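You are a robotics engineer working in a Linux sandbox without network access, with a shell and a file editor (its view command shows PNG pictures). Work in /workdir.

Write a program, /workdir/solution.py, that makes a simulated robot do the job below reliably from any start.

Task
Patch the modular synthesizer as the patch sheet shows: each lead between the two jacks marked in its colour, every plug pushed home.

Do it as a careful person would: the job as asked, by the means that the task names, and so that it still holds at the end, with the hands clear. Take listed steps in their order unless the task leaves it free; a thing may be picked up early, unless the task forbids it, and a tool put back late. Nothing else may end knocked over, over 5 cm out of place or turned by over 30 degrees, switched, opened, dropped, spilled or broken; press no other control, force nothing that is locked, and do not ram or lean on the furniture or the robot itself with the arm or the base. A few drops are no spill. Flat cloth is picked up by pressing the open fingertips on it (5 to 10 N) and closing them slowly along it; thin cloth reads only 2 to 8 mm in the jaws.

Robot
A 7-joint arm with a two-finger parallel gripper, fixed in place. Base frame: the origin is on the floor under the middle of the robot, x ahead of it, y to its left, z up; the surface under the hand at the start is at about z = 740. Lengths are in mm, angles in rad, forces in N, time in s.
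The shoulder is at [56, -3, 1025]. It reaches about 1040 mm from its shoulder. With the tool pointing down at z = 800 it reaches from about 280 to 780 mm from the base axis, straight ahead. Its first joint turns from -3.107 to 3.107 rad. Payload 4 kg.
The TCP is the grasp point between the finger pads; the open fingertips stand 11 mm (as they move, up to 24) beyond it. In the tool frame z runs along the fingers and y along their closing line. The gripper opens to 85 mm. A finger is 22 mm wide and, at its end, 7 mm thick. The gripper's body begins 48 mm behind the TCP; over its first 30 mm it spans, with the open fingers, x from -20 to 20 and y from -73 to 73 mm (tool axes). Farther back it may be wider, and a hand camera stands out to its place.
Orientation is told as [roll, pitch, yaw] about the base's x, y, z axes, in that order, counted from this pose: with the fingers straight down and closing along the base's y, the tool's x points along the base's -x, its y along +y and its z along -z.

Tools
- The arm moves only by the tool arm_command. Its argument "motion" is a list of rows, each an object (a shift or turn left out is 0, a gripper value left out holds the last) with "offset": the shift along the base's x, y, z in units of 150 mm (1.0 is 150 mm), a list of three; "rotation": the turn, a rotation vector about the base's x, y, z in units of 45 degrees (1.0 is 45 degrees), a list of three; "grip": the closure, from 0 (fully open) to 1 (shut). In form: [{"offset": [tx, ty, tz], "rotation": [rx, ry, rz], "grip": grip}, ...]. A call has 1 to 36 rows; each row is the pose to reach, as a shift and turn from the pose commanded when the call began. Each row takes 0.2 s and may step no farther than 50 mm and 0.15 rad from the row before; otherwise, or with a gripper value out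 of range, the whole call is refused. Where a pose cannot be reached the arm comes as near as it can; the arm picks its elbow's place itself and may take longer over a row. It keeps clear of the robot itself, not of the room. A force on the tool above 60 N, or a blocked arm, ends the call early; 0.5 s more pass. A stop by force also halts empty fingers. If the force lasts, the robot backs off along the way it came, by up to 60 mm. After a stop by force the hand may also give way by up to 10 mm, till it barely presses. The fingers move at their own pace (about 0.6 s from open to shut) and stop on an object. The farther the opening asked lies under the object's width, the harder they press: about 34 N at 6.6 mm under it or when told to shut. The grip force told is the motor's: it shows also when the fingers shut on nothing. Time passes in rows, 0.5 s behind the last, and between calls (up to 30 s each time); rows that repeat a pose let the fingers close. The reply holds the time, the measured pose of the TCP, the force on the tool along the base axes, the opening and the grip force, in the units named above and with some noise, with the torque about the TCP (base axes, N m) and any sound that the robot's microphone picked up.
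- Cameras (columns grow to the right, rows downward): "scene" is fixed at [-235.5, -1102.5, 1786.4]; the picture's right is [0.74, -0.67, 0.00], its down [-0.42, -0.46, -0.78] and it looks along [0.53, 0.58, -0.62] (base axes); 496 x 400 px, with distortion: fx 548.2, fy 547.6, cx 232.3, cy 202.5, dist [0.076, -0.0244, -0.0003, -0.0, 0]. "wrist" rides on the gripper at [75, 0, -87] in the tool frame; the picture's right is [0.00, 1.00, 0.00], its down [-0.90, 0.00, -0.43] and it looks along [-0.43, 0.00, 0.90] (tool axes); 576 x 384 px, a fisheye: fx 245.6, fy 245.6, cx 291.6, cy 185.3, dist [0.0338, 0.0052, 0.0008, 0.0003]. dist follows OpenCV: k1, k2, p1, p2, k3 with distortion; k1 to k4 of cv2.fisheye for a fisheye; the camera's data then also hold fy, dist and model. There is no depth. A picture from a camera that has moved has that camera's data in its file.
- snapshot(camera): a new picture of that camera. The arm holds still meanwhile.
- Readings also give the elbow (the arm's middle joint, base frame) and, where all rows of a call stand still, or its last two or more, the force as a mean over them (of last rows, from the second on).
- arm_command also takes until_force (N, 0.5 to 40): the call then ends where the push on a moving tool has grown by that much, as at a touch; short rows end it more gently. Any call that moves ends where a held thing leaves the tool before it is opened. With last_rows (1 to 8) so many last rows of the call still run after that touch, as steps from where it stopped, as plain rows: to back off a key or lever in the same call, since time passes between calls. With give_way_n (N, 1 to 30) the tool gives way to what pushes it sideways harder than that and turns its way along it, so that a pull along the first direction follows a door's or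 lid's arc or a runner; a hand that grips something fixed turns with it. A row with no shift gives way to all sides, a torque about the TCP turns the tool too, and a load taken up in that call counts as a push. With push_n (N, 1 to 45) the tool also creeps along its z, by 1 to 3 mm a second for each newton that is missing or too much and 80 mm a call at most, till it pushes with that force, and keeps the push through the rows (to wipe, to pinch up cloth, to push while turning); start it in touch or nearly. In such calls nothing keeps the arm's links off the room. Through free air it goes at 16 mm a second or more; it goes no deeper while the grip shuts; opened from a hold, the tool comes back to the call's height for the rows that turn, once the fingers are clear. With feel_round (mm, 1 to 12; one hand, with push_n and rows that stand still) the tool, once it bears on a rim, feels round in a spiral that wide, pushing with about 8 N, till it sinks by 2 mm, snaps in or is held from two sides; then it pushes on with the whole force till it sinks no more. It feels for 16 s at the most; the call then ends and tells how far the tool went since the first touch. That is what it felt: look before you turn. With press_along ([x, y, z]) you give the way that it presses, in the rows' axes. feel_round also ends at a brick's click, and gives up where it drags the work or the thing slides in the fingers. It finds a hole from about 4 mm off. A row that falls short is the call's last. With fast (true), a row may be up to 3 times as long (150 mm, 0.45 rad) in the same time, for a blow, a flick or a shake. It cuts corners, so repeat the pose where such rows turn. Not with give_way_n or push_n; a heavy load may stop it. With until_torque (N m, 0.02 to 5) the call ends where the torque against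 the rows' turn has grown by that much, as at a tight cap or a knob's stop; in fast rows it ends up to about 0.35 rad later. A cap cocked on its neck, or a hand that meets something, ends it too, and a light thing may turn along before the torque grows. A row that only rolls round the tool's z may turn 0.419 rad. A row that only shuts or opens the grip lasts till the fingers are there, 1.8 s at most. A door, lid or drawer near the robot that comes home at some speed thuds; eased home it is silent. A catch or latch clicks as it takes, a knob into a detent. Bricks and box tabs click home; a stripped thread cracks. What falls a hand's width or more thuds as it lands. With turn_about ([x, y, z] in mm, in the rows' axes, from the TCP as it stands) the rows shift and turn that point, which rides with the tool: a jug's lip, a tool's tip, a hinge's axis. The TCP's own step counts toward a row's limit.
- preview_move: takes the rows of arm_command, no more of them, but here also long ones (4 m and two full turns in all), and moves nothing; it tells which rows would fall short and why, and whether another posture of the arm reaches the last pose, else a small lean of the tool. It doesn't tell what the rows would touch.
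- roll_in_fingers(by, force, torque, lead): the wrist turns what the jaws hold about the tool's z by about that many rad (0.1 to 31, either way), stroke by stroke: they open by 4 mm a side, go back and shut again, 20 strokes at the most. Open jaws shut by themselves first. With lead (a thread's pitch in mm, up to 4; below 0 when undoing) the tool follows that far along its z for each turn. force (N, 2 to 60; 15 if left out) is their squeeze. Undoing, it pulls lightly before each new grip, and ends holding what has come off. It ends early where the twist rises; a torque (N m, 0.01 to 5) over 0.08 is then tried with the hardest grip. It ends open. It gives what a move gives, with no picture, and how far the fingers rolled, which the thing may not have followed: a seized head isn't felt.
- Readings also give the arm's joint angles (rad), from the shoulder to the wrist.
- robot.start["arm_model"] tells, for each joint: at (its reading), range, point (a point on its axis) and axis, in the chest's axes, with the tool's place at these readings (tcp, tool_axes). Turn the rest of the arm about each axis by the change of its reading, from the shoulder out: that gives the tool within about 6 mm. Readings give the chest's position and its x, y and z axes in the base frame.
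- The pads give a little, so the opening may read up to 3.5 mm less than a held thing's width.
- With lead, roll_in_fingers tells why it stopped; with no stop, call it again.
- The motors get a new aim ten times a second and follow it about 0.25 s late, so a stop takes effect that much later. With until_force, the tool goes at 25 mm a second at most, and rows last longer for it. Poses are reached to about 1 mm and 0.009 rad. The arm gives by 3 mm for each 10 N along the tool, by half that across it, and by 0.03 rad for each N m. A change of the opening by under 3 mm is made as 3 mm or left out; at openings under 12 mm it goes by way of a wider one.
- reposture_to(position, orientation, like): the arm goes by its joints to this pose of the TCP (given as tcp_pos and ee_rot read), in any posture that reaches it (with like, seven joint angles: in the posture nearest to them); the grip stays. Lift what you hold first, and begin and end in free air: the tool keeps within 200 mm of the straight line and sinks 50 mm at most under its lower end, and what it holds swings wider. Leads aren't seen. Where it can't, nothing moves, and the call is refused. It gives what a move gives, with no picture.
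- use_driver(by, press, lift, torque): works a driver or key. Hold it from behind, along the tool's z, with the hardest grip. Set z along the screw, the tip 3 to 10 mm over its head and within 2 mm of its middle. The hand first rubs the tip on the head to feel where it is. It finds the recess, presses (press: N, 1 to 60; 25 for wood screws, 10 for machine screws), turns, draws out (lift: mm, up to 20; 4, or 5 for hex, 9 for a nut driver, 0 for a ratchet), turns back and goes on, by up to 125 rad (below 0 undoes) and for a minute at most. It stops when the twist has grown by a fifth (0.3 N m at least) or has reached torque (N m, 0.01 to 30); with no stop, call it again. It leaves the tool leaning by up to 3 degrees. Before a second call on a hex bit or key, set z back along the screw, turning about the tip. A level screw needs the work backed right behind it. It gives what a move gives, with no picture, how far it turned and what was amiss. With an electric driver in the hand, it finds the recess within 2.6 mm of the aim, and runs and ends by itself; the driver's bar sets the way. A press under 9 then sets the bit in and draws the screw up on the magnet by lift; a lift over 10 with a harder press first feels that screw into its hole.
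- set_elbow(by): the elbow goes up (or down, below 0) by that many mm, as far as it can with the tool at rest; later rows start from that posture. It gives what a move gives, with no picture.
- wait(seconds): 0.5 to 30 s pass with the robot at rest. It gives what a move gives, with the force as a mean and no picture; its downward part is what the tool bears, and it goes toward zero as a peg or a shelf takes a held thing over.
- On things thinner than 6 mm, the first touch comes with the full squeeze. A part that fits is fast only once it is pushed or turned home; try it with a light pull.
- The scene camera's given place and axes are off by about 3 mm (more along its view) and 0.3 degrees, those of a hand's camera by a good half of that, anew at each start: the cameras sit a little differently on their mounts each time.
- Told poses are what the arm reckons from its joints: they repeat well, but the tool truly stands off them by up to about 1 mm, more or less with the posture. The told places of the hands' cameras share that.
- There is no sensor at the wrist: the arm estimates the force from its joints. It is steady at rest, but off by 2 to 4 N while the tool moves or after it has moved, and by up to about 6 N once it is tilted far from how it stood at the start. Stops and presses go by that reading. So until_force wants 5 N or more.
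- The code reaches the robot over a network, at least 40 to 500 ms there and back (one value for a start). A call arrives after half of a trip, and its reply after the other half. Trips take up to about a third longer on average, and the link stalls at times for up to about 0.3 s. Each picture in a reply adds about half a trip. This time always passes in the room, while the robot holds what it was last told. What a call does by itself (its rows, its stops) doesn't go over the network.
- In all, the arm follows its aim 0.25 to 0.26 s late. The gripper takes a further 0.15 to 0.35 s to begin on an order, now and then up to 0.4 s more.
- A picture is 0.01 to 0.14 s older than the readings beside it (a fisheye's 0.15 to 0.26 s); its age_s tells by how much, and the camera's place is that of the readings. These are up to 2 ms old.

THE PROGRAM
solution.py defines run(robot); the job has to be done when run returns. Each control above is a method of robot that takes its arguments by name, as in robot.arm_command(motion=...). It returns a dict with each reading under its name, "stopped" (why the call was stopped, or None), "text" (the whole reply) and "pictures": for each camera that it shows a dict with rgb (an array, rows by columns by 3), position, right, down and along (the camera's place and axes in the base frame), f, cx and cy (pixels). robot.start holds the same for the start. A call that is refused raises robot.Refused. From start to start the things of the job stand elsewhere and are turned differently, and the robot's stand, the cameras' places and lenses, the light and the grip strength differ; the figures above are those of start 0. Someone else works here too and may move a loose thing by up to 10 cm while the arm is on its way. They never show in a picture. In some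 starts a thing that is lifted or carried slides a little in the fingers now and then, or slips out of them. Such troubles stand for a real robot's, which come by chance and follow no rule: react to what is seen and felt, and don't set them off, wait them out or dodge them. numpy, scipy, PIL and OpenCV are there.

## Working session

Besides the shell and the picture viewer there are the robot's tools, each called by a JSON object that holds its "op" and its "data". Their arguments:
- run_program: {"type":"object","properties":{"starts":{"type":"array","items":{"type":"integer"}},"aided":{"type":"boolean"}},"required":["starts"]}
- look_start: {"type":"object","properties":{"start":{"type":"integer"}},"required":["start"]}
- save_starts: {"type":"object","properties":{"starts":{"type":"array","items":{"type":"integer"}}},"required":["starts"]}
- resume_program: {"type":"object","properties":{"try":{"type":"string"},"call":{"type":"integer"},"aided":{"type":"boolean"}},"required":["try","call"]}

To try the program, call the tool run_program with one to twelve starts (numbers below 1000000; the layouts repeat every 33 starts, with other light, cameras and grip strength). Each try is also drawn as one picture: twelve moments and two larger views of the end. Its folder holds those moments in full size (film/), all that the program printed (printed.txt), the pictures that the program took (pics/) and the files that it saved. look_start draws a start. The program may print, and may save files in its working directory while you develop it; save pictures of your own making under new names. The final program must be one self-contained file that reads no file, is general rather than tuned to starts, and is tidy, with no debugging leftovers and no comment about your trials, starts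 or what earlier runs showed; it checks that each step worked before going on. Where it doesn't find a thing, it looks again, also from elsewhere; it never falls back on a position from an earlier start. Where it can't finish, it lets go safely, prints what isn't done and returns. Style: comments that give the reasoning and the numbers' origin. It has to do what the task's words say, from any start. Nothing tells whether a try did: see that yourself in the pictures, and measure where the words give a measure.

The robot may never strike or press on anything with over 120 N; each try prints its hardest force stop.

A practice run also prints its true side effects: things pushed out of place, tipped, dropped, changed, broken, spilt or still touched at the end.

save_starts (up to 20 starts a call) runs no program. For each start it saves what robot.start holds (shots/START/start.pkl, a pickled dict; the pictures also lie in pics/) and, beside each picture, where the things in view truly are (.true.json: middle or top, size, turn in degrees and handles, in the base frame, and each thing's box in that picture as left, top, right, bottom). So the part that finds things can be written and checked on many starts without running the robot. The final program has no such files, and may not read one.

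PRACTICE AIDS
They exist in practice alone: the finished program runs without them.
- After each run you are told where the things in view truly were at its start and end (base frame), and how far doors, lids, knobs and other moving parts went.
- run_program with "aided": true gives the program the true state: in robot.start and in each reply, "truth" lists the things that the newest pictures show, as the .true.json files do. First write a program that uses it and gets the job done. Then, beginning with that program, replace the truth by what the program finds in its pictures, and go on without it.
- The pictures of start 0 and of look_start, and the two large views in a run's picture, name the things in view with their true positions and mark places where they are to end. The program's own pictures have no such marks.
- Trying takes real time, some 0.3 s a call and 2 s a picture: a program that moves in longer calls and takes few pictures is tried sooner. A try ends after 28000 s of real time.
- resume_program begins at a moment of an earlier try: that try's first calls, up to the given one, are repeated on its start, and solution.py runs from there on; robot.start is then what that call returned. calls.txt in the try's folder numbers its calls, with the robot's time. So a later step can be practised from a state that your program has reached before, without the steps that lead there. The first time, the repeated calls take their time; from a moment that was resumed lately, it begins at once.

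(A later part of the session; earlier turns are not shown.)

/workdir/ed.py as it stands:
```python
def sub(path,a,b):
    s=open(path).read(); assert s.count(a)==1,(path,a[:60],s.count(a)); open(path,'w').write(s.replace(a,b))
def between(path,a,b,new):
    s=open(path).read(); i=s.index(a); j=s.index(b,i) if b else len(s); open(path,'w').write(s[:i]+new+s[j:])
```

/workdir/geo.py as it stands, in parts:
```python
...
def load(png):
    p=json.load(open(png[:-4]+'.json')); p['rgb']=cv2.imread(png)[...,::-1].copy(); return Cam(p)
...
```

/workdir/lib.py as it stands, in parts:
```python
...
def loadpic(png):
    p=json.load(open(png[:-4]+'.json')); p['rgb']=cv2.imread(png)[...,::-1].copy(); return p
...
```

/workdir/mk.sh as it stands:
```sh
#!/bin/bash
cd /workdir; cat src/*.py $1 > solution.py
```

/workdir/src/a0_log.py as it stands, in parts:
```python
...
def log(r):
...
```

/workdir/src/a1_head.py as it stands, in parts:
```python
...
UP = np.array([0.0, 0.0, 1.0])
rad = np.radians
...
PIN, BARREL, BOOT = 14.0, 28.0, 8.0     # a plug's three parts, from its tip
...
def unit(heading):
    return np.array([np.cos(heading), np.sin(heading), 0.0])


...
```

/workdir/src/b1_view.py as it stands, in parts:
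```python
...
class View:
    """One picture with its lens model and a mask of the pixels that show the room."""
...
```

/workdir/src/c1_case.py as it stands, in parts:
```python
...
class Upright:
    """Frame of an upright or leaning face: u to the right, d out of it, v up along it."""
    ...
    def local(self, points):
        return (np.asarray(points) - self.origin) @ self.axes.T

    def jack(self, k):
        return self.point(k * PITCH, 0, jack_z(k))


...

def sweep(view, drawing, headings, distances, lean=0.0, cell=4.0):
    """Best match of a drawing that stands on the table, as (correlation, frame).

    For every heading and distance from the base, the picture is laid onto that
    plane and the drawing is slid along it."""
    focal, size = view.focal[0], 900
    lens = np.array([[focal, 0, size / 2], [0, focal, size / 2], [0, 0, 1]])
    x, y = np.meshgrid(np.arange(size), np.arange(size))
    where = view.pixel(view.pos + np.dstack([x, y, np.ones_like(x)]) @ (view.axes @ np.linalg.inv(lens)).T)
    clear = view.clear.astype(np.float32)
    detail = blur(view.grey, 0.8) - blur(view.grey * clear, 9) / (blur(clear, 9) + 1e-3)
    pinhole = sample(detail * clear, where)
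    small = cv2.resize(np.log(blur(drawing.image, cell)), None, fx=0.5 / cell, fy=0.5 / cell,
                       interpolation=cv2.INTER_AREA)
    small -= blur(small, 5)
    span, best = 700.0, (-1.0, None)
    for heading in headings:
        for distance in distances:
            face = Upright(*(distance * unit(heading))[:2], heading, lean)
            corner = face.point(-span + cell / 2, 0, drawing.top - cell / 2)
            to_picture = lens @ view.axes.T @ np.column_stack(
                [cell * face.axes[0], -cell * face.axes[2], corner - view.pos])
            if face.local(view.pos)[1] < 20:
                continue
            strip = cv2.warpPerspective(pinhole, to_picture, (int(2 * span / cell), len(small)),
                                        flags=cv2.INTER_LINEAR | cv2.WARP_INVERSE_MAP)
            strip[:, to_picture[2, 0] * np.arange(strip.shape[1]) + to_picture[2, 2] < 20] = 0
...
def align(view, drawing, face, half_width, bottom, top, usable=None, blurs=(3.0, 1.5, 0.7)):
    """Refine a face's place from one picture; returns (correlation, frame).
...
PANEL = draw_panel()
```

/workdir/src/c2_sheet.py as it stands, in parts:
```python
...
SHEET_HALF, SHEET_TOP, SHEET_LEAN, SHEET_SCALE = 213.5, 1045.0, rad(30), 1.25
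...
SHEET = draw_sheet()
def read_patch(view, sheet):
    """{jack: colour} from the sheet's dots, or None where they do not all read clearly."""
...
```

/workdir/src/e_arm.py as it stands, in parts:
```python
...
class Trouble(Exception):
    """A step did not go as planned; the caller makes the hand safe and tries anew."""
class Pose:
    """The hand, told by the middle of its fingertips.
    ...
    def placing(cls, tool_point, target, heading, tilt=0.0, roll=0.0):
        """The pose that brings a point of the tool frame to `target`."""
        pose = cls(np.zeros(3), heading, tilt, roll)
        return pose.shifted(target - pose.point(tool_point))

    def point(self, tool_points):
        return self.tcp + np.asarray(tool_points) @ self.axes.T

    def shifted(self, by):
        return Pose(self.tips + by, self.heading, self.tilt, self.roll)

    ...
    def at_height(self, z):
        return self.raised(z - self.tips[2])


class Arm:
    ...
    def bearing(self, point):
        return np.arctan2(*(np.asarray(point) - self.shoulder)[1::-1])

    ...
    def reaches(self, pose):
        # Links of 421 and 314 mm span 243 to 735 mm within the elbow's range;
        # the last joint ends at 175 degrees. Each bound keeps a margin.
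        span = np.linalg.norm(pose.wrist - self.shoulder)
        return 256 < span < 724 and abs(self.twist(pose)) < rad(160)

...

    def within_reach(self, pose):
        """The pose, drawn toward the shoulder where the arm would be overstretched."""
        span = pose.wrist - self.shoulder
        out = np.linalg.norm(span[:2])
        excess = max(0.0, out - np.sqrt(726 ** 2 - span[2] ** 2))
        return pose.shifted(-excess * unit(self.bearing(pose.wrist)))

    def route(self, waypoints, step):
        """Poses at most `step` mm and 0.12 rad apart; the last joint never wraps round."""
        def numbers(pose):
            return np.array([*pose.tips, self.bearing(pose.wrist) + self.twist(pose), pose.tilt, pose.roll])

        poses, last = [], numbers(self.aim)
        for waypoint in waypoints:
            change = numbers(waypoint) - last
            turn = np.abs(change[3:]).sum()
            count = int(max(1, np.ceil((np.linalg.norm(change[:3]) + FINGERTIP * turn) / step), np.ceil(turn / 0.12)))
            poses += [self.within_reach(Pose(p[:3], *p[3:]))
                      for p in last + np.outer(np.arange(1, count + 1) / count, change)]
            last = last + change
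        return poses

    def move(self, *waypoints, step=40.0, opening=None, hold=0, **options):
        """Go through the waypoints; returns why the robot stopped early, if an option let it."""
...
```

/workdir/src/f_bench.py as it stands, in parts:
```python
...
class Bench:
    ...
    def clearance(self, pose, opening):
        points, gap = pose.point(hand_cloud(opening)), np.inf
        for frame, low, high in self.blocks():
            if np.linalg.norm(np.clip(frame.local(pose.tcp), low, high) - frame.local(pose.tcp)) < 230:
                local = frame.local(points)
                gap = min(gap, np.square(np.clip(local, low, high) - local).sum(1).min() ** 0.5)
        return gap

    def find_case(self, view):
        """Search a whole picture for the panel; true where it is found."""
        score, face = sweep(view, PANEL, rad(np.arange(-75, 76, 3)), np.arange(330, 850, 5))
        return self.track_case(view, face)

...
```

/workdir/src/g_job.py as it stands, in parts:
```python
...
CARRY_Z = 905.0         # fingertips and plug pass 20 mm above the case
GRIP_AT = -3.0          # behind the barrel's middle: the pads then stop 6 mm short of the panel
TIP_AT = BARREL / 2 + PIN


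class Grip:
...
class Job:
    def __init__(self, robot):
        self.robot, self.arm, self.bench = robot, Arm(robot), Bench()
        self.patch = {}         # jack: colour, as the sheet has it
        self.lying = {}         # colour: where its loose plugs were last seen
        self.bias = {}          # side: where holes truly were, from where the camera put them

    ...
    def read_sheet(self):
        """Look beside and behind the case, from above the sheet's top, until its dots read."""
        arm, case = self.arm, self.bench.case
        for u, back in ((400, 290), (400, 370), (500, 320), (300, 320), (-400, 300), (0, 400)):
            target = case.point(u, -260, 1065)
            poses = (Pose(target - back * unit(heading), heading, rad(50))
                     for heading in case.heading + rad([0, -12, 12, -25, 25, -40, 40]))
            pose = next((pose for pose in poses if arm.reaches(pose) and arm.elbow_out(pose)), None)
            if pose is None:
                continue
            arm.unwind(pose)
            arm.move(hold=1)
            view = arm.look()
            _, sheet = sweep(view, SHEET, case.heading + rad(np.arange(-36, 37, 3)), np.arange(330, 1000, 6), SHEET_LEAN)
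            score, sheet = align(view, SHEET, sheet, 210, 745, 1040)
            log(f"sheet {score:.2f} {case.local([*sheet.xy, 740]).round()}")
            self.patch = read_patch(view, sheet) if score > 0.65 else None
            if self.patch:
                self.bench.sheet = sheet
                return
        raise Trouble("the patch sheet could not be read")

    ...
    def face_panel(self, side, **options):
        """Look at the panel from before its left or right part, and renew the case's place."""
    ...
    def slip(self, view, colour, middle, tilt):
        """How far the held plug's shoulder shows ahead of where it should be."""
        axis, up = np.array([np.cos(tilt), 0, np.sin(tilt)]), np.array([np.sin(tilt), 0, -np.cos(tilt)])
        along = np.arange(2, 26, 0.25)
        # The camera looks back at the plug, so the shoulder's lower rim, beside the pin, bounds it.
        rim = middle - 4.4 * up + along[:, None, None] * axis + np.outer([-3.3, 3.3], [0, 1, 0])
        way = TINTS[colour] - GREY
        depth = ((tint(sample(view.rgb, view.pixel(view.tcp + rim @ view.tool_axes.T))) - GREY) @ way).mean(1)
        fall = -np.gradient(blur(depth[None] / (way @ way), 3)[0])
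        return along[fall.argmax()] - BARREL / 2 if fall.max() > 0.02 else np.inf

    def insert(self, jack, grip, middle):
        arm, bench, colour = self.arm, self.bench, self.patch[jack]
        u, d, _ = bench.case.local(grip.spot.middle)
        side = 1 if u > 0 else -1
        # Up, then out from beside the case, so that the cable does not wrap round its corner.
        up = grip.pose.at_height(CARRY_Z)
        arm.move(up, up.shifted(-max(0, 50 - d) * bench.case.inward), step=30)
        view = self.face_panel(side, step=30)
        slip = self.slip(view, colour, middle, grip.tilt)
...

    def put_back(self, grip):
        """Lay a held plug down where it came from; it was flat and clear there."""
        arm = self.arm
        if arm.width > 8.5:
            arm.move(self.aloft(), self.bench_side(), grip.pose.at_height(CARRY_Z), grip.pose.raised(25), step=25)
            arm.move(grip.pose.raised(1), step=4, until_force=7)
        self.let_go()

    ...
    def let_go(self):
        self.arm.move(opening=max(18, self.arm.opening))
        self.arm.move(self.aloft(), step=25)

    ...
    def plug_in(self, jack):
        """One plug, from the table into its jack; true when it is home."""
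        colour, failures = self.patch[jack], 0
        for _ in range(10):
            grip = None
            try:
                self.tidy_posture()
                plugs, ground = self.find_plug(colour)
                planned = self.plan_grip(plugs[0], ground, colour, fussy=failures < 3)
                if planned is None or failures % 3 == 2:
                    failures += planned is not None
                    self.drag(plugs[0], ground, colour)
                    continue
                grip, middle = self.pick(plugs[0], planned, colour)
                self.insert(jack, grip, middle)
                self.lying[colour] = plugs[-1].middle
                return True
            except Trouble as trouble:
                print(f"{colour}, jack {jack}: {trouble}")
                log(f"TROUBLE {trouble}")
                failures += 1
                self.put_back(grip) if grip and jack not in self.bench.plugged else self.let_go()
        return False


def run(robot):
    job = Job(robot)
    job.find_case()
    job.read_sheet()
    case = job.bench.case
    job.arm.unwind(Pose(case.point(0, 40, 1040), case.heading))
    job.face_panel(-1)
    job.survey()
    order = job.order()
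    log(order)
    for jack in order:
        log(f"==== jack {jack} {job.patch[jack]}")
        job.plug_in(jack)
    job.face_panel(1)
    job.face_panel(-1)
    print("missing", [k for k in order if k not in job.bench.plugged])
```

View /workdir/runs/010_start44/film.png

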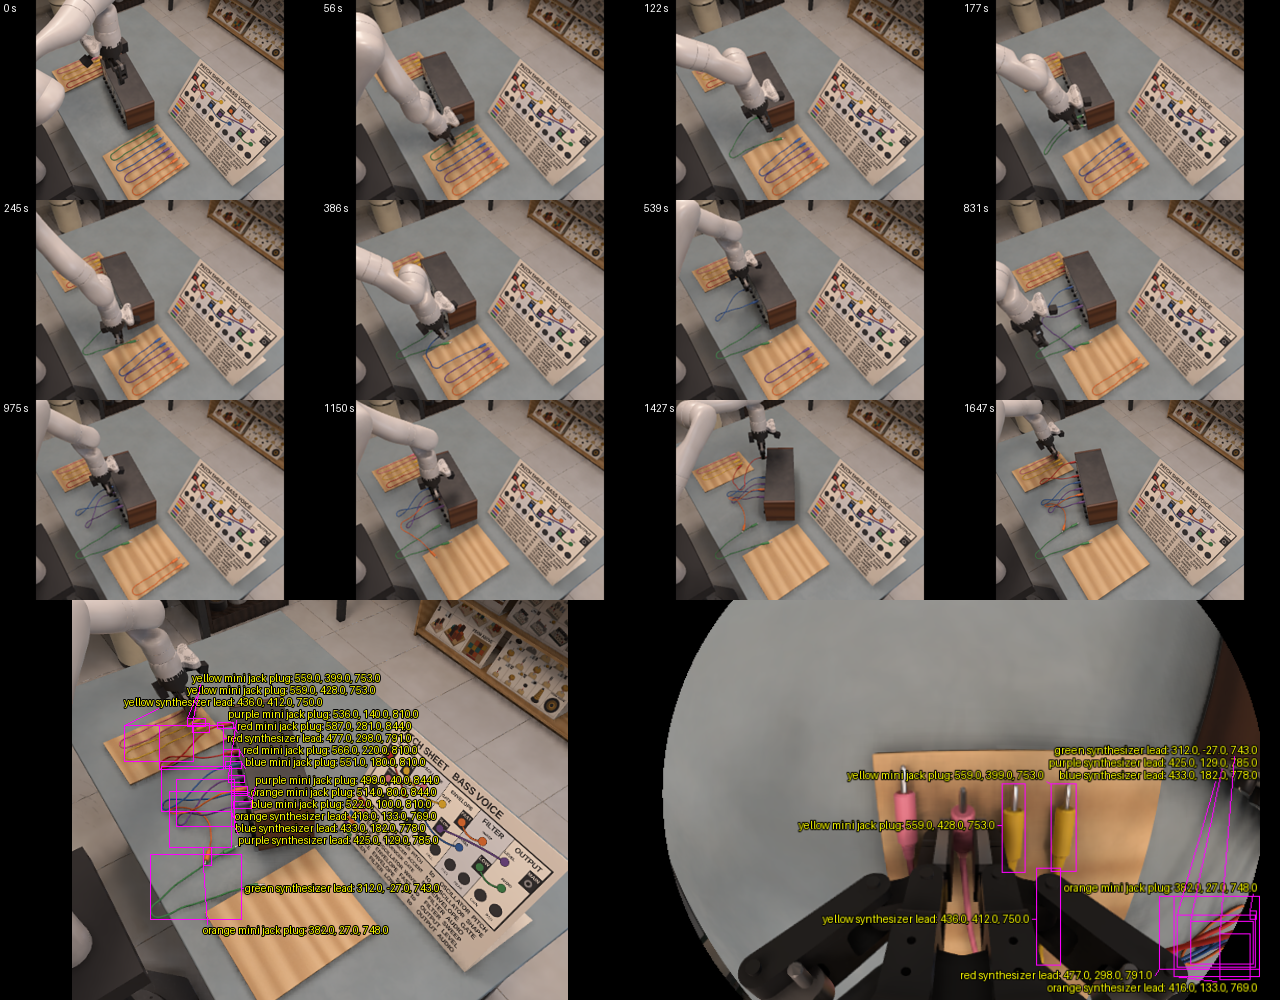

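```bash
cd /workdir; cp -r src src_v1; cat > p1.py <<'EOF'
from ed import *
# --- sweep round a centre
sub('src/c1_case.py','def sweep(view, drawing, headings, distances, lean=0.0, cell=4.0):','def sweep(view, drawing, centre, headings, distances, lean=0.0, cell=4.0):')
sub('src/c1_case.py','''    For every heading and distance from the base, the picture is laid onto that
    plane and the drawing is slid along it."""''','''    For every heading and distance from `centre`, the picture is laid onto that
    plane and the drawing is slid along it."""''')
sub('src/c1_case.py','face = Upright(*(distance * unit(heading))[:2], heading, lean)','face = Upright(*(centre + distance * unit(heading))[:2], heading, lean)')
sub('src/f_bench.py','sweep(view, PANEL, rad(np.arange(-75, 76, 3)), np.arange(330, 850, 5))','sweep(view, PANEL, np.zeros(3), rad(np.arange(-75, 76, 3)), np.arange(330, 850, 5))')
sub('src/g_job.py','''            _, sheet = sweep(view, SHEET, case.heading + rad(np.arange(-36, 37, 3)), np.arange(330, 1000, 6), SHEET_LEAN)
''','''            _, sheet = sweep(view, SHEET, case.point(u, 0, 0), case.heading + rad(np.arange(-36, 37, 3)),
                             np.arange(-100, 420, 6), SHEET_LEAN)
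''')
between('src/e_arm.py','    def within_reach(self, pose):','    def route(','''    def within_reach(self, pose):
        """The pose, shifted on its level where the arm would be overstretched or fold into itself."""
        span = pose.wrist - self.shoulder
        out = np.linalg.norm(span[:2])
        near, far = np.sqrt(np.maximum(np.array([254, 726]) ** 2 - span[2] ** 2, 150 ** 2))
        return pose.shifted((np.clip(out, near, far) - out) * unit(self.bearing(pose.wrist)))

''')
between('src/g_job.py','    def insert(self, jack, grip, middle):','    def put_back(','''    def carry(self, grip):
        """Up, then out from beside the case, so that the cable does not wrap round its corner."""
        case, up = self.bench.case, grip.pose.at_height(CARRY_Z)
        self.arm.move(up, up.shifted(-max(0, 50 - case.local(up.tips)[1]) * case.inward), step=30)

    def lean(self, place):
        """The roll that leaves most room, at the jack, for a twist to either side of it."""
        def room(roll):
            poses = [place(PIN, roll + twist) for twist in (-TWIST, TWIST)]
            if not all(self.arm.reaches(pose) for pose in poses):
                return -1
            return min(3, *(self.bench.clearance(pose, 15) for pose in poses))

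        roll = max(rad([0, 5, -5, 15, -15, 20, -20, 25, -25]), key=room)
        log(f"room {room(roll):.1f} roll {np.degrees(roll):.0f}")
        if room(roll) < 1:
            raise Trouble("no room for the fingers at the jack")
        return roll

    def insert(self, jack, grip, middle):
        arm, bench, colour = self.arm, self.bench, self.patch[jack]
        side = 1 if bench.case.local(grip.spot.middle)[0] > 0 else -1
        self.carry(grip)
        for spiral in (5, 8):
            view = self.face_panel(side, step=30)
            slip = self.slip(view, colour, middle, grip.tilt)
            log(f"slip {slip:.1f} w={arm.width}")
            if not self.holds_plug() or abs(slip) > 4:
                raise Trouble(f"the {colour} plug has slipped in the fingers")
            case = bench.case
            tip = middle + (TIP_AT + slip) * np.array([np.cos(grip.tilt), 0, np.sin(grip.tilt)])
            hole = case.jack(jack) + (np.median(self.errors, 0) if self.errors else 0)

            def place(depth, roll, nod=0.0):
                return Pose.placing(tip, hole + depth * case.inward, case.heading, grip.tilt + nod, roll)

            roll = self.lean(place)
            arm.move(place(-45, roll).at_height(CARRY_Z), place(-10, roll).at_height(CARRY_Z - 15), step=30)
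            if arm.move(place(-10, roll), place(-5, roll), step=5, hold=1, until_force=14):
                raise Trouble("the hand met something before the jack")
            rest = arm.force
            # The case slides from about 13 N on, so the hole is sought with less.
            arm.move(push_n=9, feel_round=spiral, press_along=case.inward.tolist())
            depth = (arm.pose.point(tip) - hole) @ case.inward
            log(f"felt {jack} depth {depth:.1f} off {((arm.pose.point(tip) - case.jack(jack)) @ case.axes.T).round(1)} {arm.heard}")
            if depth > 5:
                break
            arm.move(place(-10, roll), step=6)
        else:
            raise Trouble(f"the {colour} plug did not find its jack")
        hole = arm.pose.point(tip) - depth * case.inward
        self.errors.append((hole - case.jack(jack)))
        if "snap" not in arm.heard and not self.seat(place, depth, roll, rest):
            arm.move(place(-10, roll), step=6)
            raise Trouble(f"the {colour} plug did not snap into its jack")
        bench.plugged[jack] = colour
        arm.move(place(PIN + 1, roll), opening=15)
        arm.move(arm.aim.shifted(-60 * arm.aim.axes[:, 2]), step=20)

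    def seat(self, place, depth, roll, rest):
        """Twist the plug to and fro under a steady push; true when it snaps home.

        Friction on the pin can hold more than the case's feet do, and the twist
        takes it away. The arm is the spring (about 6 mm to 10 N), so the case can
        never be pushed farther than the arm is sent."""
        arm, case = self.arm, self.bench.case
        ahead = 6.5 * (case.inward + 0.3 * UP)      # a level push also bears down, by about this share
        for push in (11, 12, 13, 14, 15):
            phases = np.arange(1, 19) * np.pi / 3
            arm.move(*(place(depth, roll + TWIST * np.sin(phase), rad(2) * np.sin(phase * 2 / 3)).shifted(ahead)
                       for phase in phases), hold=1)
            log(f"seat ahead {(ahead @ case.axes.T).round(1)} F {((arm.force - rest) @ case.axes.T).round(1)} gone {(arm.pose.tips - place(depth, roll).tips) @ case.inward:.1f} {arm.heard}")
            if "snap" in arm.heard:
                return True
            if not self.holds_plug() or (arm.pose.tips - place(depth, roll).tips) @ case.inward > 7:
                break
            ahead += np.clip(0.5 * (arm.force - rest + push * case.inward), -2, 2)
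        return False

    def holds_plug(self):
        return 8.5 < self.arm.width < 12.5

''')
sub('src/g_job.py','''        self.bias = {}          # side: where holes truly were, from where the camera put them''','''        self.errors = []        # where holes truly were, from where the camera put them''')
sub('src/g_job.py','''TIP_AT = BARREL / 2 + PIN
''','''TIP_AT = BARREL / 2 + PIN
TWIST = rad(6)
''')
sub('src/g_job.py',"return along[fall.argmax()] - BARREL / 2 if","return along[fall.argmax()] - BARREL / 2 + 1.3 if")
sub('src/g_job.py','''                failures += 1
                self.put_back(grip) if grip and jack not in self.bench.plugged else self.let_go()
''','''                failures += 1
                self.put_back(grip) if grip and jack not in self.bench.plugged else self.let_go()
                if failures > 3:
                    break
''')
sub('src/g_job.py','''        job.plug_in(jack)
''','''        if not job.plug_in(jack):
            break
''')
EOF
python3 p1.py; cat > ts.py <<'EOF'
from data import *
import sys
for s in (33,34,44,47):
    x,y,h=pickle.load(open('cases.pkl','rb'))[s%33]; case=Upright(x,y,h)
    fs=sorted(glob.glob(f'runs/010_start{s}/pics/*wrist.png'))[:3]
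    for f in fs:
        v=View(loadpic(f))
        if v.pos[2]<1100 or abs(case.local(v.pos)[0])<250: continue
        t=time.time()
        sc,sheet=sweep(v,SHEET,case.point(400,0,0),case.heading+rad(np.arange(-36,37,3)),np.arange(-100,420,6),SHEET_LEAN)
        score,sheet=align(v,SHEET,sheet,210,745,1040)
        print(s,f[-14:],round(sc,2),round(score,2),case.local([*sheet.xy,740]).round(),read_patch(v,sheet) is not None,round(time.time()-t,1))
EOF
python3 ts.py
```

```text
33 /004_wrist.png 0.78 0.88 [416. -81. 740.] True 9.0
33 /008_wrist.png 0.79 0.88 [416. -83. 740.] True 12.5
34 /000_wrist.png 0.6 0.87 [ 411. -204.  740.] False 8.9
34 /004_wrist.png 0.78 0.87 [ 410. -203.  740.] True 9.2
44 /004_wrist.png 0.82 0.88 [ 357. -246.  740.] True 15.9
47 /000_wrist.png 0.71 0.87 [ 429. -150.  740.] False 18.8
47 /004_wrist.png 0.72 0.88 [ 424. -156.  740.] True 15.7
47 /008_wrist.png 0.78 0.89 [ 424. -158.  740.] True 10.9
```

```bash
cd /workdir; ./mk.sh; python3 -c "import ast;ast.parse(open('solution.py').read())"
```

```text
(no output)
```

{"op": "run_program", "data": {"starts": [33,34,44,47]}}

```text
start 33: the program ran to its end; ended at 669 s after 319 calls; force stops 0; side effects: none; picture: runs/015_start33/film.png
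truly, at the start (base frame, mm): red synthesizer lead middle [381.0, 107.0, 750.0]; red mini jack plug middle [504.0, 122.0, 753.0], turned -90.0 degrees; red mini jack plug middle [504.0, 92.0, 753.0], turned -90.0 degrees; orange synthesizer lead middle [381.0, -542.0, 750.0]; orange mini jack plug middle [504.0, -527.0, 753.0], turned -90.0 degrees; orange mini jack plug middle [504.0, -557.0, 753.0], turned -90.0 degrees; blue synthesizer lead middle [381.0, -426.0, 750.0]; blue mini jack plug middle [504.0, -411.0, 753.0], turned -90.0 degrees; blue mini jack plug middle [504.0, -441.0, 753.0], turned -90.0 degrees; purple synthesizer lead middle [381.0, -484.0, 750.0]; purple mini jack plug middle [504.0, -469.0, 753.0], turned -90.0 degrees; purple mini jack plug middle [504.0, -499.0, 753.0], turned -90.0 degrees; yellow synthesizer lead middle [381.0, 165.0, 750.0]; yellow mini jack plug middle [504.0, 180.0, 753.0], turned -90.0 degrees; yellow mini jack plug middle [504.0, 150.0, 753.0], turned -90.0 degrees; green synthesizer lead middle [381.0, -368.0, 750.0]
truly, at the end (base frame, mm): red synthesizer lead middle [369.0, 12.0, 788.0]; red mini jack plug middle [478.0, -29.0, 810.0], turned -90.0 degrees; red mini jack plug middle [476.0, 35.0, 844.0], turned -89.0 degrees; orange synthesizer lead middle [374.0, -156.0, 797.0]; orange mini jack plug middle [479.0, -178.0, 844.0], turned -90.0 degrees; orange mini jack plug middle [479.0, -135.0, 844.0], turned -89.0 degrees; blue synthesizer lead middle [367.0, -117.0, 778.0]; blue mini jack plug middle [479.0, -157.0, 810.0], turned -90.0 degrees; blue mini jack plug middle [478.0, -71.0, 810.0], turned -89.0 degrees; purple synthesizer lead middle [378.0, -177.0, 788.0]; purple mini jack plug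 middle [480.0, -221.0, 844.0], turned -90.0 degrees; purple mini jack plug middle [479.0, -114.0, 810.0], turned -89.0 degrees; yellow synthesizer lead middle [371.0, -51.0, 804.0]; yellow mini jack plug middle [477.0, -93.0, 844.0], turned -90.0 degrees; yellow mini jack plug middle [476.0, -7.0, 844.0], turned -89.0 degrees; green synthesizer lead middle [365.0, -225.0, 778.0]
missing []

start 34: the program ran to its end; ended at 733 s after 333 calls; force stops 0; side effects: none; picture: runs/015_start34/film.png
truly, at the start (base frame, mm): red synthesizer lead middle [487.0, -123.0, 750.0]; red mini jack plug middle [584.0, -199.0, 753.0], turned -135.0 degrees; red mini jack plug middle [563.0, -220.0, 753.0], turned -135.0 degrees; orange synthesizer lead middle [9.0, -569.0, 750.0]; orange mini jack plug middle [109.0, -642.0, 753.0], turned -133.0 degrees; orange mini jack plug middle [89.0, -664.0, 753.0], turned -133.0 degrees; blue synthesizer lead middle [88.0, -484.0, 750.0]; blue mini jack plug middle [188.0, -557.0, 753.0], turned -133.0 degrees; blue mini jack plug middle [168.0, -579.0, 753.0], turned -133.0 degrees; purple synthesizer lead middle [49.0, -527.0, 750.0]; purple mini jack plug middle [149.0, -599.0, 753.0], turned -133.0 degrees; purple mini jack plug middle [128.0, -621.0, 753.0], turned -133.0 degrees; yellow synthesizer lead middle [528.0, -82.0, 750.0]; yellow mini jack plug middle [625.0, -158.0, 753.0], turned -135.0 degrees; yellow mini jack plug middle [604.0, -179.0, 753.0], turned -135.0 degrees; green synthesizer lead middle [128.0, -442.0, 750.0]
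truly, at the end (base frame, mm): red synthesizer lead middle [382.0, -151.0, 787.0]; red mini jack plug middle [423.0, -259.0, 810.0], turned -138.0 degrees; red mini jack plug middle [470.0, -215.0, 844.0], turned -137.0 degrees; orange synthesizer lead middle [259.0, -267.0, 797.0]; orange mini jack plug middle [313.0, -360.0, 844.0], turned -137.0 degrees; orange mini jack plug middle [345.0, -331.0, 844.0], turned -137.0 degrees; blue synthesizer lead middle [285.0, -235.0, 777.0]; blue mini jack plug middle [329.0, -345.0, 810.0], turned -138.0 degrees; blue mini jack plug middle [392.0, -288.0, 810.0], turned -137.0 degrees; purple synthesizer lead middle [246.0, -284.0, 787.0]; purple mini jack plug middle [282.0, -389.0, 844.0], turned -138.0 degrees; purple mini jack plug middle [360.0, -317.0, 810.0], turned -137.0 degrees; yellow synthesizer lead middle [332.0, -195.0, 808.0]; yellow mini jack plug middle [376.0, -302.0, 844.0], turned -138.0 degrees; yellow mini jack plug middle [438.0, -244.0, 844.0], turned -137.0 degrees; green synthesizer lead middle [202.0, -307.0, 777.0]
green, jack 6: stopped in row 6: the held thing left the tool; the commanded pose is now the measured one
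missing []

start 44: the program ran to its end; ended at 216 s after 94 calls; force stops 0; side effects: none; picture: runs/015_start44/film.png
truly, at the start (base frame, mm): red synthesizer lead middle [437.0, 353.0, 750.0]; red mini jack plug middle [560.0, 370.0, 753.0], turned -89.0 degrees; orange synthesizer lead middle [431.0, -292.0, 750.0]; orange mini jack plug middle [554.0, -277.0, 753.0], turned -90.0 degrees; orange mini jack plug middle [554.0, -307.0, 753.0], turned -90.0 degrees; blue synthesizer lead middle [431.0, -176.0, 750.0]; blue mini jack plug middle [554.0, -161.0, 753.0], turned -90.0 degrees; blue mini jack plug middle [554.0, -191.0, 753.0], turned -90.0 degrees; purple synthesizer lead middle [431.0, -234.0, 750.0]; purple mini jack plug middle [554.0, -219.0, 753.0], turned -90.0 degrees; purple mini jack plug middle [554.0, -249.0, 753.0], turned -90.0 degrees; yellow synthesizer lead middle [436.0, 411.0, 750.0]; yellow mini jack plug middle [559.0, 428.0, 753.0], turned -89.0 degrees; yellow mini jack plug middle [559.0, 398.0, 753.0], turned -89.0 degrees; green synthesizer lead middle [431.0, -118.0, 750.0]; green mini jack plug middle [554.0, -103.0, 753.0], turned -90.0 degrees
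truly, at the end (base frame, mm): red synthesizer lead middle [437.0, 353.0, 750.0]; red mini jack plug middle [560.0, 370.0, 753.0], turned -89.0 degrees; red mini jack plug middle [560.0, 340.0, 753.0], turned -89.0 degrees; orange synthesizer lead middle [431.0, -292.0, 750.0]; orange mini jack plug middle [554.0, -277.0, 753.0], turned -90.0 degrees; orange mini jack plug middle [554.0, -307.0, 753.0], turned -90.0 degrees; blue synthesizer lead middle [429.0, -189.0, 750.0]; blue mini jack plug middle [549.0, -161.0, 753.0], turned -85.0 degrees; blue mini jack plug middle [554.0, -191.0, 753.0], turned -89.0 degrees; purple synthesizer lead middle [431.0, -235.0, 750.0]; purple mini jack plug middle [554.0, -219.0, 753.0], turned -90.0 degrees; purple mini jack plug middle [554.0, -249.0, 753.0], turned -90.0 degrees; yellow synthesizer lead middle [436.0, 411.0, 750.0]; yellow mini jack plug middle [559.0, 428.0, 753.0], turned -89.0 degrees; yellow mini jack plug middle [559.0, 398.0, 753.0], turned -89.0 degrees; green synthesizer lead middle [333.0, -8.0, 759.0]
green, jack 6: stopped in row 9: the held thing left the tool; the commanded pose is now the measured one
green, jack 6: the green plug is not where it was seen
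green, jack 6: the hand met something before the jack
missing [6, 4, 2, -2, 5, 0, 3, 1, -7, -4, -6, -3, -5, -1]

start 47: the program ran to its end; ended at 744 s after 310 calls; force stops 0; side effects: none; picture: runs/015_start47/film.png
truly, at the start (base frame, mm): red synthesizer lead middle [381.0, 7.0, 750.0]; red mini jack plug middle [504.0, 22.0, 753.0], turned -90.0 degrees; red mini jack plug middle [504.0, -8.0, 753.0], turned -90.0 degrees; orange synthesizer lead middle [416.0, -670.0, 750.0]; orange mini jack plug middle [528.0, -618.0, 753.0], turned -72.0 degrees; orange mini jack plug middle [537.0, -647.0, 753.0], turned -72.0 degrees; blue synthesizer lead middle [380.0, -559.0, 750.0]; blue mini jack plug middle [493.0, -508.0, 753.0], turned -72.0 degrees; blue mini jack plug middle [502.0, -536.0, 753.0], turned -72.0 degrees; purple synthesizer lead middle [398.0, -615.0, 750.0]; purple mini jack plug middle [510.0, -563.0, 753.0], turned -72.0 degrees; purple mini jack plug middle [520.0, -592.0, 753.0], turned -72.0 degrees; yellow synthesizer lead middle [381.0, 65.0, 750.0]; yellow mini jack plug middle [504.0, 80.0, 753.0], turned -90.0 degrees; yellow mini jack plug middle [504.0, 50.0, 753.0], turned -90.0 degrees; green synthesizer lead middle [363.0, -505.0, 750.0]
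truly, at the end (base frame, mm): red synthesizer lead middle [328.0, -88.0, 787.0]; red mini jack plug middle [436.0, -128.0, 810.0], turned -89.0 degrees; red mini jack plug middle [434.0, -64.0, 844.0], turned -88.0 degrees; orange synthesizer lead middle [333.0, -260.0, 798.0]; orange mini jack plug middle [440.0, -277.0, 844.0], turned -89.0 degrees; orange mini jack plug middle [439.0, -235.0, 844.0], turned -88.0 degrees; blue synthesizer lead middle [327.0, -216.0, 777.0]; blue mini jack plug middle [439.0, -256.0, 810.0], turned -89.0 degrees; blue mini jack plug middle [437.0, -171.0, 810.0], turned -88.0 degrees; purple synthesizer lead middle [338.0, -278.0, 787.0]; purple mini jack plug middle [441.0, -320.0, 844.0], turned -89.0 degrees; purple mini jack plug middle [438.0, -214.0, 810.0], turned -88.0 degrees; yellow synthesizer lead middle [329.0, -154.0, 809.0]; yellow mini jack plug middle [438.0, -192.0, 844.0], turned -88.0 degrees; yellow mini jack plug middle [436.0, -107.0, 844.0], turned -89.0 degrees; green synthesizer lead middle [327.0, -328.0, 777.0]
missing []
```

```bash
cd /workdir; cat > ev.sh <<'EOF'
#!/bin/bash
# compact event list
grep -v '^   t' $1/log.txt | grep -v '^case' | awk '/^====/{printf "\n%s ",$0; next} {printf "| %s ",$0}' | sed 's/  */ /g; s/\[ /[/g; s/heard: //g; s/hover moved/hm/g; s/level [0-9.]*//g'; echo
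EOF
chmod +x ev.sh; ./ev.sh runs/015_start33 | cut -c1-700; ./ev.sh runs/015_start44 | cut -c1-2500
```

```text
| sheet 0.87 [420. -88. 740.] | [6, 4, 2, -2, 5, 0, 3, 1, -7, -4, -6, -3, -5, -1] 
==== jack 6 green | found green [239. -8.] -1 [269. -8.] -1 | hm 0.4 | touch -0.5  | picked w=10.8 rise -0.5  middle [3.7 0.3 23.7] tilt 10 roll 5 | slip -0.9 w=10.8 | room 3.0 roll 0 | felt 6 depth 8.2 off [0.2 -8.2 -1.4] | seat ahead [0. -6.5 2. ] F [0.3 4.3 -1.4] gone 3.9 snap 
==== jack 4 green | found green [249. 19.] -27 | hm 2.5 | touch -0.3  | picked w=10.3 rise -0.3  middle [2.8 -0.2 22.2] tilt 10 roll 0 | slip -0.4 w=10.3 | room 3.0 roll 0 | felt 4 depth 8.4 off [0.7 -8.4 -0.9] | seat ahead [0. -6.5 2. ] F [-2.4 8.3 1.4] gone 1.3 | seat ahead [-1.2 -7.9 2.6] F [2.8 5.2 -4.1] gone 5.1 snap 
==== jack 2 blue | found blue [297. -9.] -1 [327. -8.] -1 | hm 0.9 | touch -0.2  | picked w=10.3 rise -0.2  middle [3.6 0.3 22.6] tilt 10 roll 0 | slip -0.4 w=10.3 | room 3.0 roll 0 | felt 2 depth 8.2 off [0.8 -8.2 -0.8] | seat ahead [0. -6.5 2. ] F [1.4 7.5 0.5] gone 1.5 | seat ahead [0.7 -8.2 2.2] F [0. 4.5 -0.8] gone 5.6 snap 
==== jack -2 blue | found blue [287. 24.] -50 | hm 2.6 | touch -0.0  | picked w=10.3 rise -0.0  middle [4. 0.1 22.6] tilt 10 roll 0 | slip 0.1 w=10.3 | room 3.0 roll 0 | felt -2 depth 8.0 off [1. -8. -1.] | seat ahead [0. -6.5 2. ] F [-0.4 10.5 1. ] gone 1.3 | seat ahead [-0.2 -6.8 2.4] F [0.2 7.8 -0.9] gone 1.5 | seat ahead [-0.1 -8.8 2. ] F [-0.5 4.9 -2.1] gone 5.8 snap 
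==== jack 5 purple | found purple [356. -8.] -1 [386. -7.] -1 | hm 0.6 | touch -0.1  | picked w=10.8 rise -0.1  middle [3.2 -0. 22.3] tilt 10 roll 0 | slip -0.7 w=10.3 | room 3.0 roll 0 | felt 5 depth 8.3 off [0.6 -8.3 -0.8] | seat ahead [0. -6.5 2. ] F [0.5 8.1 0.9] gone 1.6 | seat ahead [0.3 -7.9 2.4] F [0.1 4.5 -2.6] gone 5.5 snap 
==== jack 0 purple | found purple [311. 55.] -56 | hm 2.7 | touch -0.1  | picked w=10.8 rise -0.1  middle [3.8 0.7 23.6] tilt 10 roll 0 | slip 0.1 w=10.8 | room 3.0 roll 0 | felt 0 depth 8.0 off [-0.1 -8. -1. ] | seat ahead [0. -6.5 2. ] F [0.8 8.6 0.5] gone 1.1 | seat ahead [0.4 -7.7 2.2] F [-1.1 4.2 -4.3] gone 5.7 snap 
==== jack 3 orange | found orange [409. -5.] 6 [439. -5.] 4 | hm 3.5 | touch -0.1  | picked w=10.3 rise -0.1  middle [3.4 0. 22.6] tilt 10 roll 0 | slip 0.3 w=10.3 | room 3.0 roll 0 | felt 3 depth 9.0 off [0.2 -9. -1.3] | seat ahead [0. -6.5 2. ] F [1.4 4.3 -1.9] gone 4.7 snap 
==== jack 1 orange | found orange [202. 108.] -40 | hm 2.5 | touch -0.1  | picked w=10.3 rise -0.1  middle [3.5 -0.6 22.7] tilt 10 roll 0 | slip 0.3 w=10.3 | room 3.0 roll 0 | felt 1 depth 6.6 off [0.2 -6.6 -0.1] | seat ahead [0. -6.5 2. ] F [1.2 7.3 -1.5] gone 2.0 | seat ahead [0.6 -8.3 1.2] F [-0.3 10.6 0.3] gone 3.3 | seat ahead [0.4 -9. 1.4] F [-1.9 9.8 0.5] gone 3.8 | seat ahead [-0.5 -10.7 1.6] F [1.4 6. -1.4] gone 7.5 snap 
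==== jack -7 red | found red [-208. -14.] -1 [-237. -15.] -1 | drag [-208. 33. 754.] to [-209. 63. 754.] | touch -0.2  | pinched 2.9 | found red [-208. 15.] -0 [-237. -1.] -2 | hm 1.0 | touch -0.4  | picked w=10.3 rise -0.4  middle [3.7 -0.4 22.6] tilt 10 roll 0 | slip -0.9 w=10.3 | room 3.0 roll 0 | felt -7 depth 7.8 off [0.9 -7.8 -0.9] | seat ahead [-0. -6.5 2. ] F [-0.5 2.8 -0.4] gone 4.2 snap 
==== jack -4 red | found red [-231. 17.] 23 | hm 1.0 | touch -0.6  | picked w=10.8 rise -0.6  middle [2.2 0.2 26.3] tilt 15 roll -8 | slip -0.4 w=10.8 | room 3.0 roll 0 | felt -4 depth 8.2 off [1.6 -8.2 -2. ] | seat ahead [-0. -6.5 2. ] F [-0.2 7.3 1.6] gone 1.4 | seat ahead [-0.1 -8.4 2.8] F [1.1 6. -0.8] gone 2.3 | seat ahead [0.4 -10.3 2.4] F [-1.4 3.7 -0.8] gone 6.8 snap 
==== jack -6 pink | found pink [-322. -16.] -1 [-352. -17.] -1 | hm 0.7 | touch 1.0  | picked w=10.3 rise 1.0  middle [3. -1.2 22.4] tilt 10 roll 0 | slip -0.2 w=10.3 | room 2.2 roll 25 | felt -6 depth 8.5 off [0.4 -8.5 0.2] | seat ahead [0. -6.5 2. ] F [1.6 8.3 -0.7] gone 1.7 | seat ahead [0.8 -7.8 1.6] F [1.4 3.3 -1.5] gone 5.8 snap 
==== jack -3 pink | found pink [-310. 26.] 49 | drag [-245. 90. 754.] to [-173. 145. 754.] | touch 0.5  | pinched 2.4 | found pink [-244. 87.] 49 | hm 1.6 | touch -0.4  | picked w=10.3 rise -0.4  middle [3.4 0.4 22.1] tilt 10 roll 0 | slip -0.9 w=10.3 | room 3.0 roll 0 | felt -3 depth 8.5 off [1.1 -8.5 -0.7] | seat ahead [0. -6.5 2. ] F [-2.3 2.1 -0.3] gone 5.0 snap 
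==== jack -5 yellow | found yellow [-264. -16.] -1 [-291. -15.] 4 | hm 0.9 | touch 2.4  | picked w=10.3 rise 2.4  middle [3.4 0.2 22.3] tilt 10 roll 0 | slip 0.3 w=10.3 | room 3.0 roll 0 | felt -5 depth 8.4 off [0.8 -8.4 1.8] | seat ahead [-0. -6.5 2. ] F [1.1 6.9 2. ] gone 1.5 | seat ahead [0.6 -8.5 2.9] F [-1.7 5. -1.5] gone 5.4 snap 
==== jack -1 yellow | found yellow [-276. 20.] 38 | hm 1.3 | touch -0.4  | picked w=10.8 rise -0.4  middle [3.7 -0.5 22.8] tilt 10 roll 0 | slip -0.9 w=10.8 | room 3.0 roll 0 | felt -1 depth 7.7 off [0.9 -7.7 -1.8] | seat ahead [0. -6.5 2. ] F [0.3 4.7 0.5] gone 4.0 snap 
| sheet 0.88 [356. -245. 740.] | [6, 4, 2, -2, 5, 0, 3, 1, -7, -4, -6, -3, -5, -1] 
==== jack 6 green | found green [219. -92.] 9 [248. -96.] 10 | drag [233. -1. 754.] to [269. 26. 754.] | touch -0.3  | pinched 2.3 | found green [229. -58.] 25 [254. -74.] 19 | hm 1.1 | touch 0.5  | picked w=10.6 rise 0.5  middle [3.3 -0.8 24. ] tilt 10 roll 5 | slip 2.3 w=10.6 | room 3.0 roll 0 | felt 6 depth 10.3 off [-0.1 -10.3 -1.1] | TROUBLE stopped in row 9: the held thing left the tool; the commanded pose is now the measured one | found green [204. 180.] -128 [235. -22.] -10 | TROUBLE the green plug is not where it was seen | found green [235. -23.] -10 | drag [227. 24. 754.] to [228. 54. 754.] | touch -0.3  | pinched 2.3 | found green [234. 6.] -7 | drag [217. 111. 754.] to [220. 141. 754.] | touch -0.3  | pinched 2.6 | found green [232. 34.] -18 | hm 0.2 | touch -0.9  | picked w=10.6 rise -0.9  middle [3. 0.5 22.8] tilt 10 roll 0 | slip 1.1 w=10.6 | room 3.0 roll 0 | TROUBLE the hand met something before the jack 
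```

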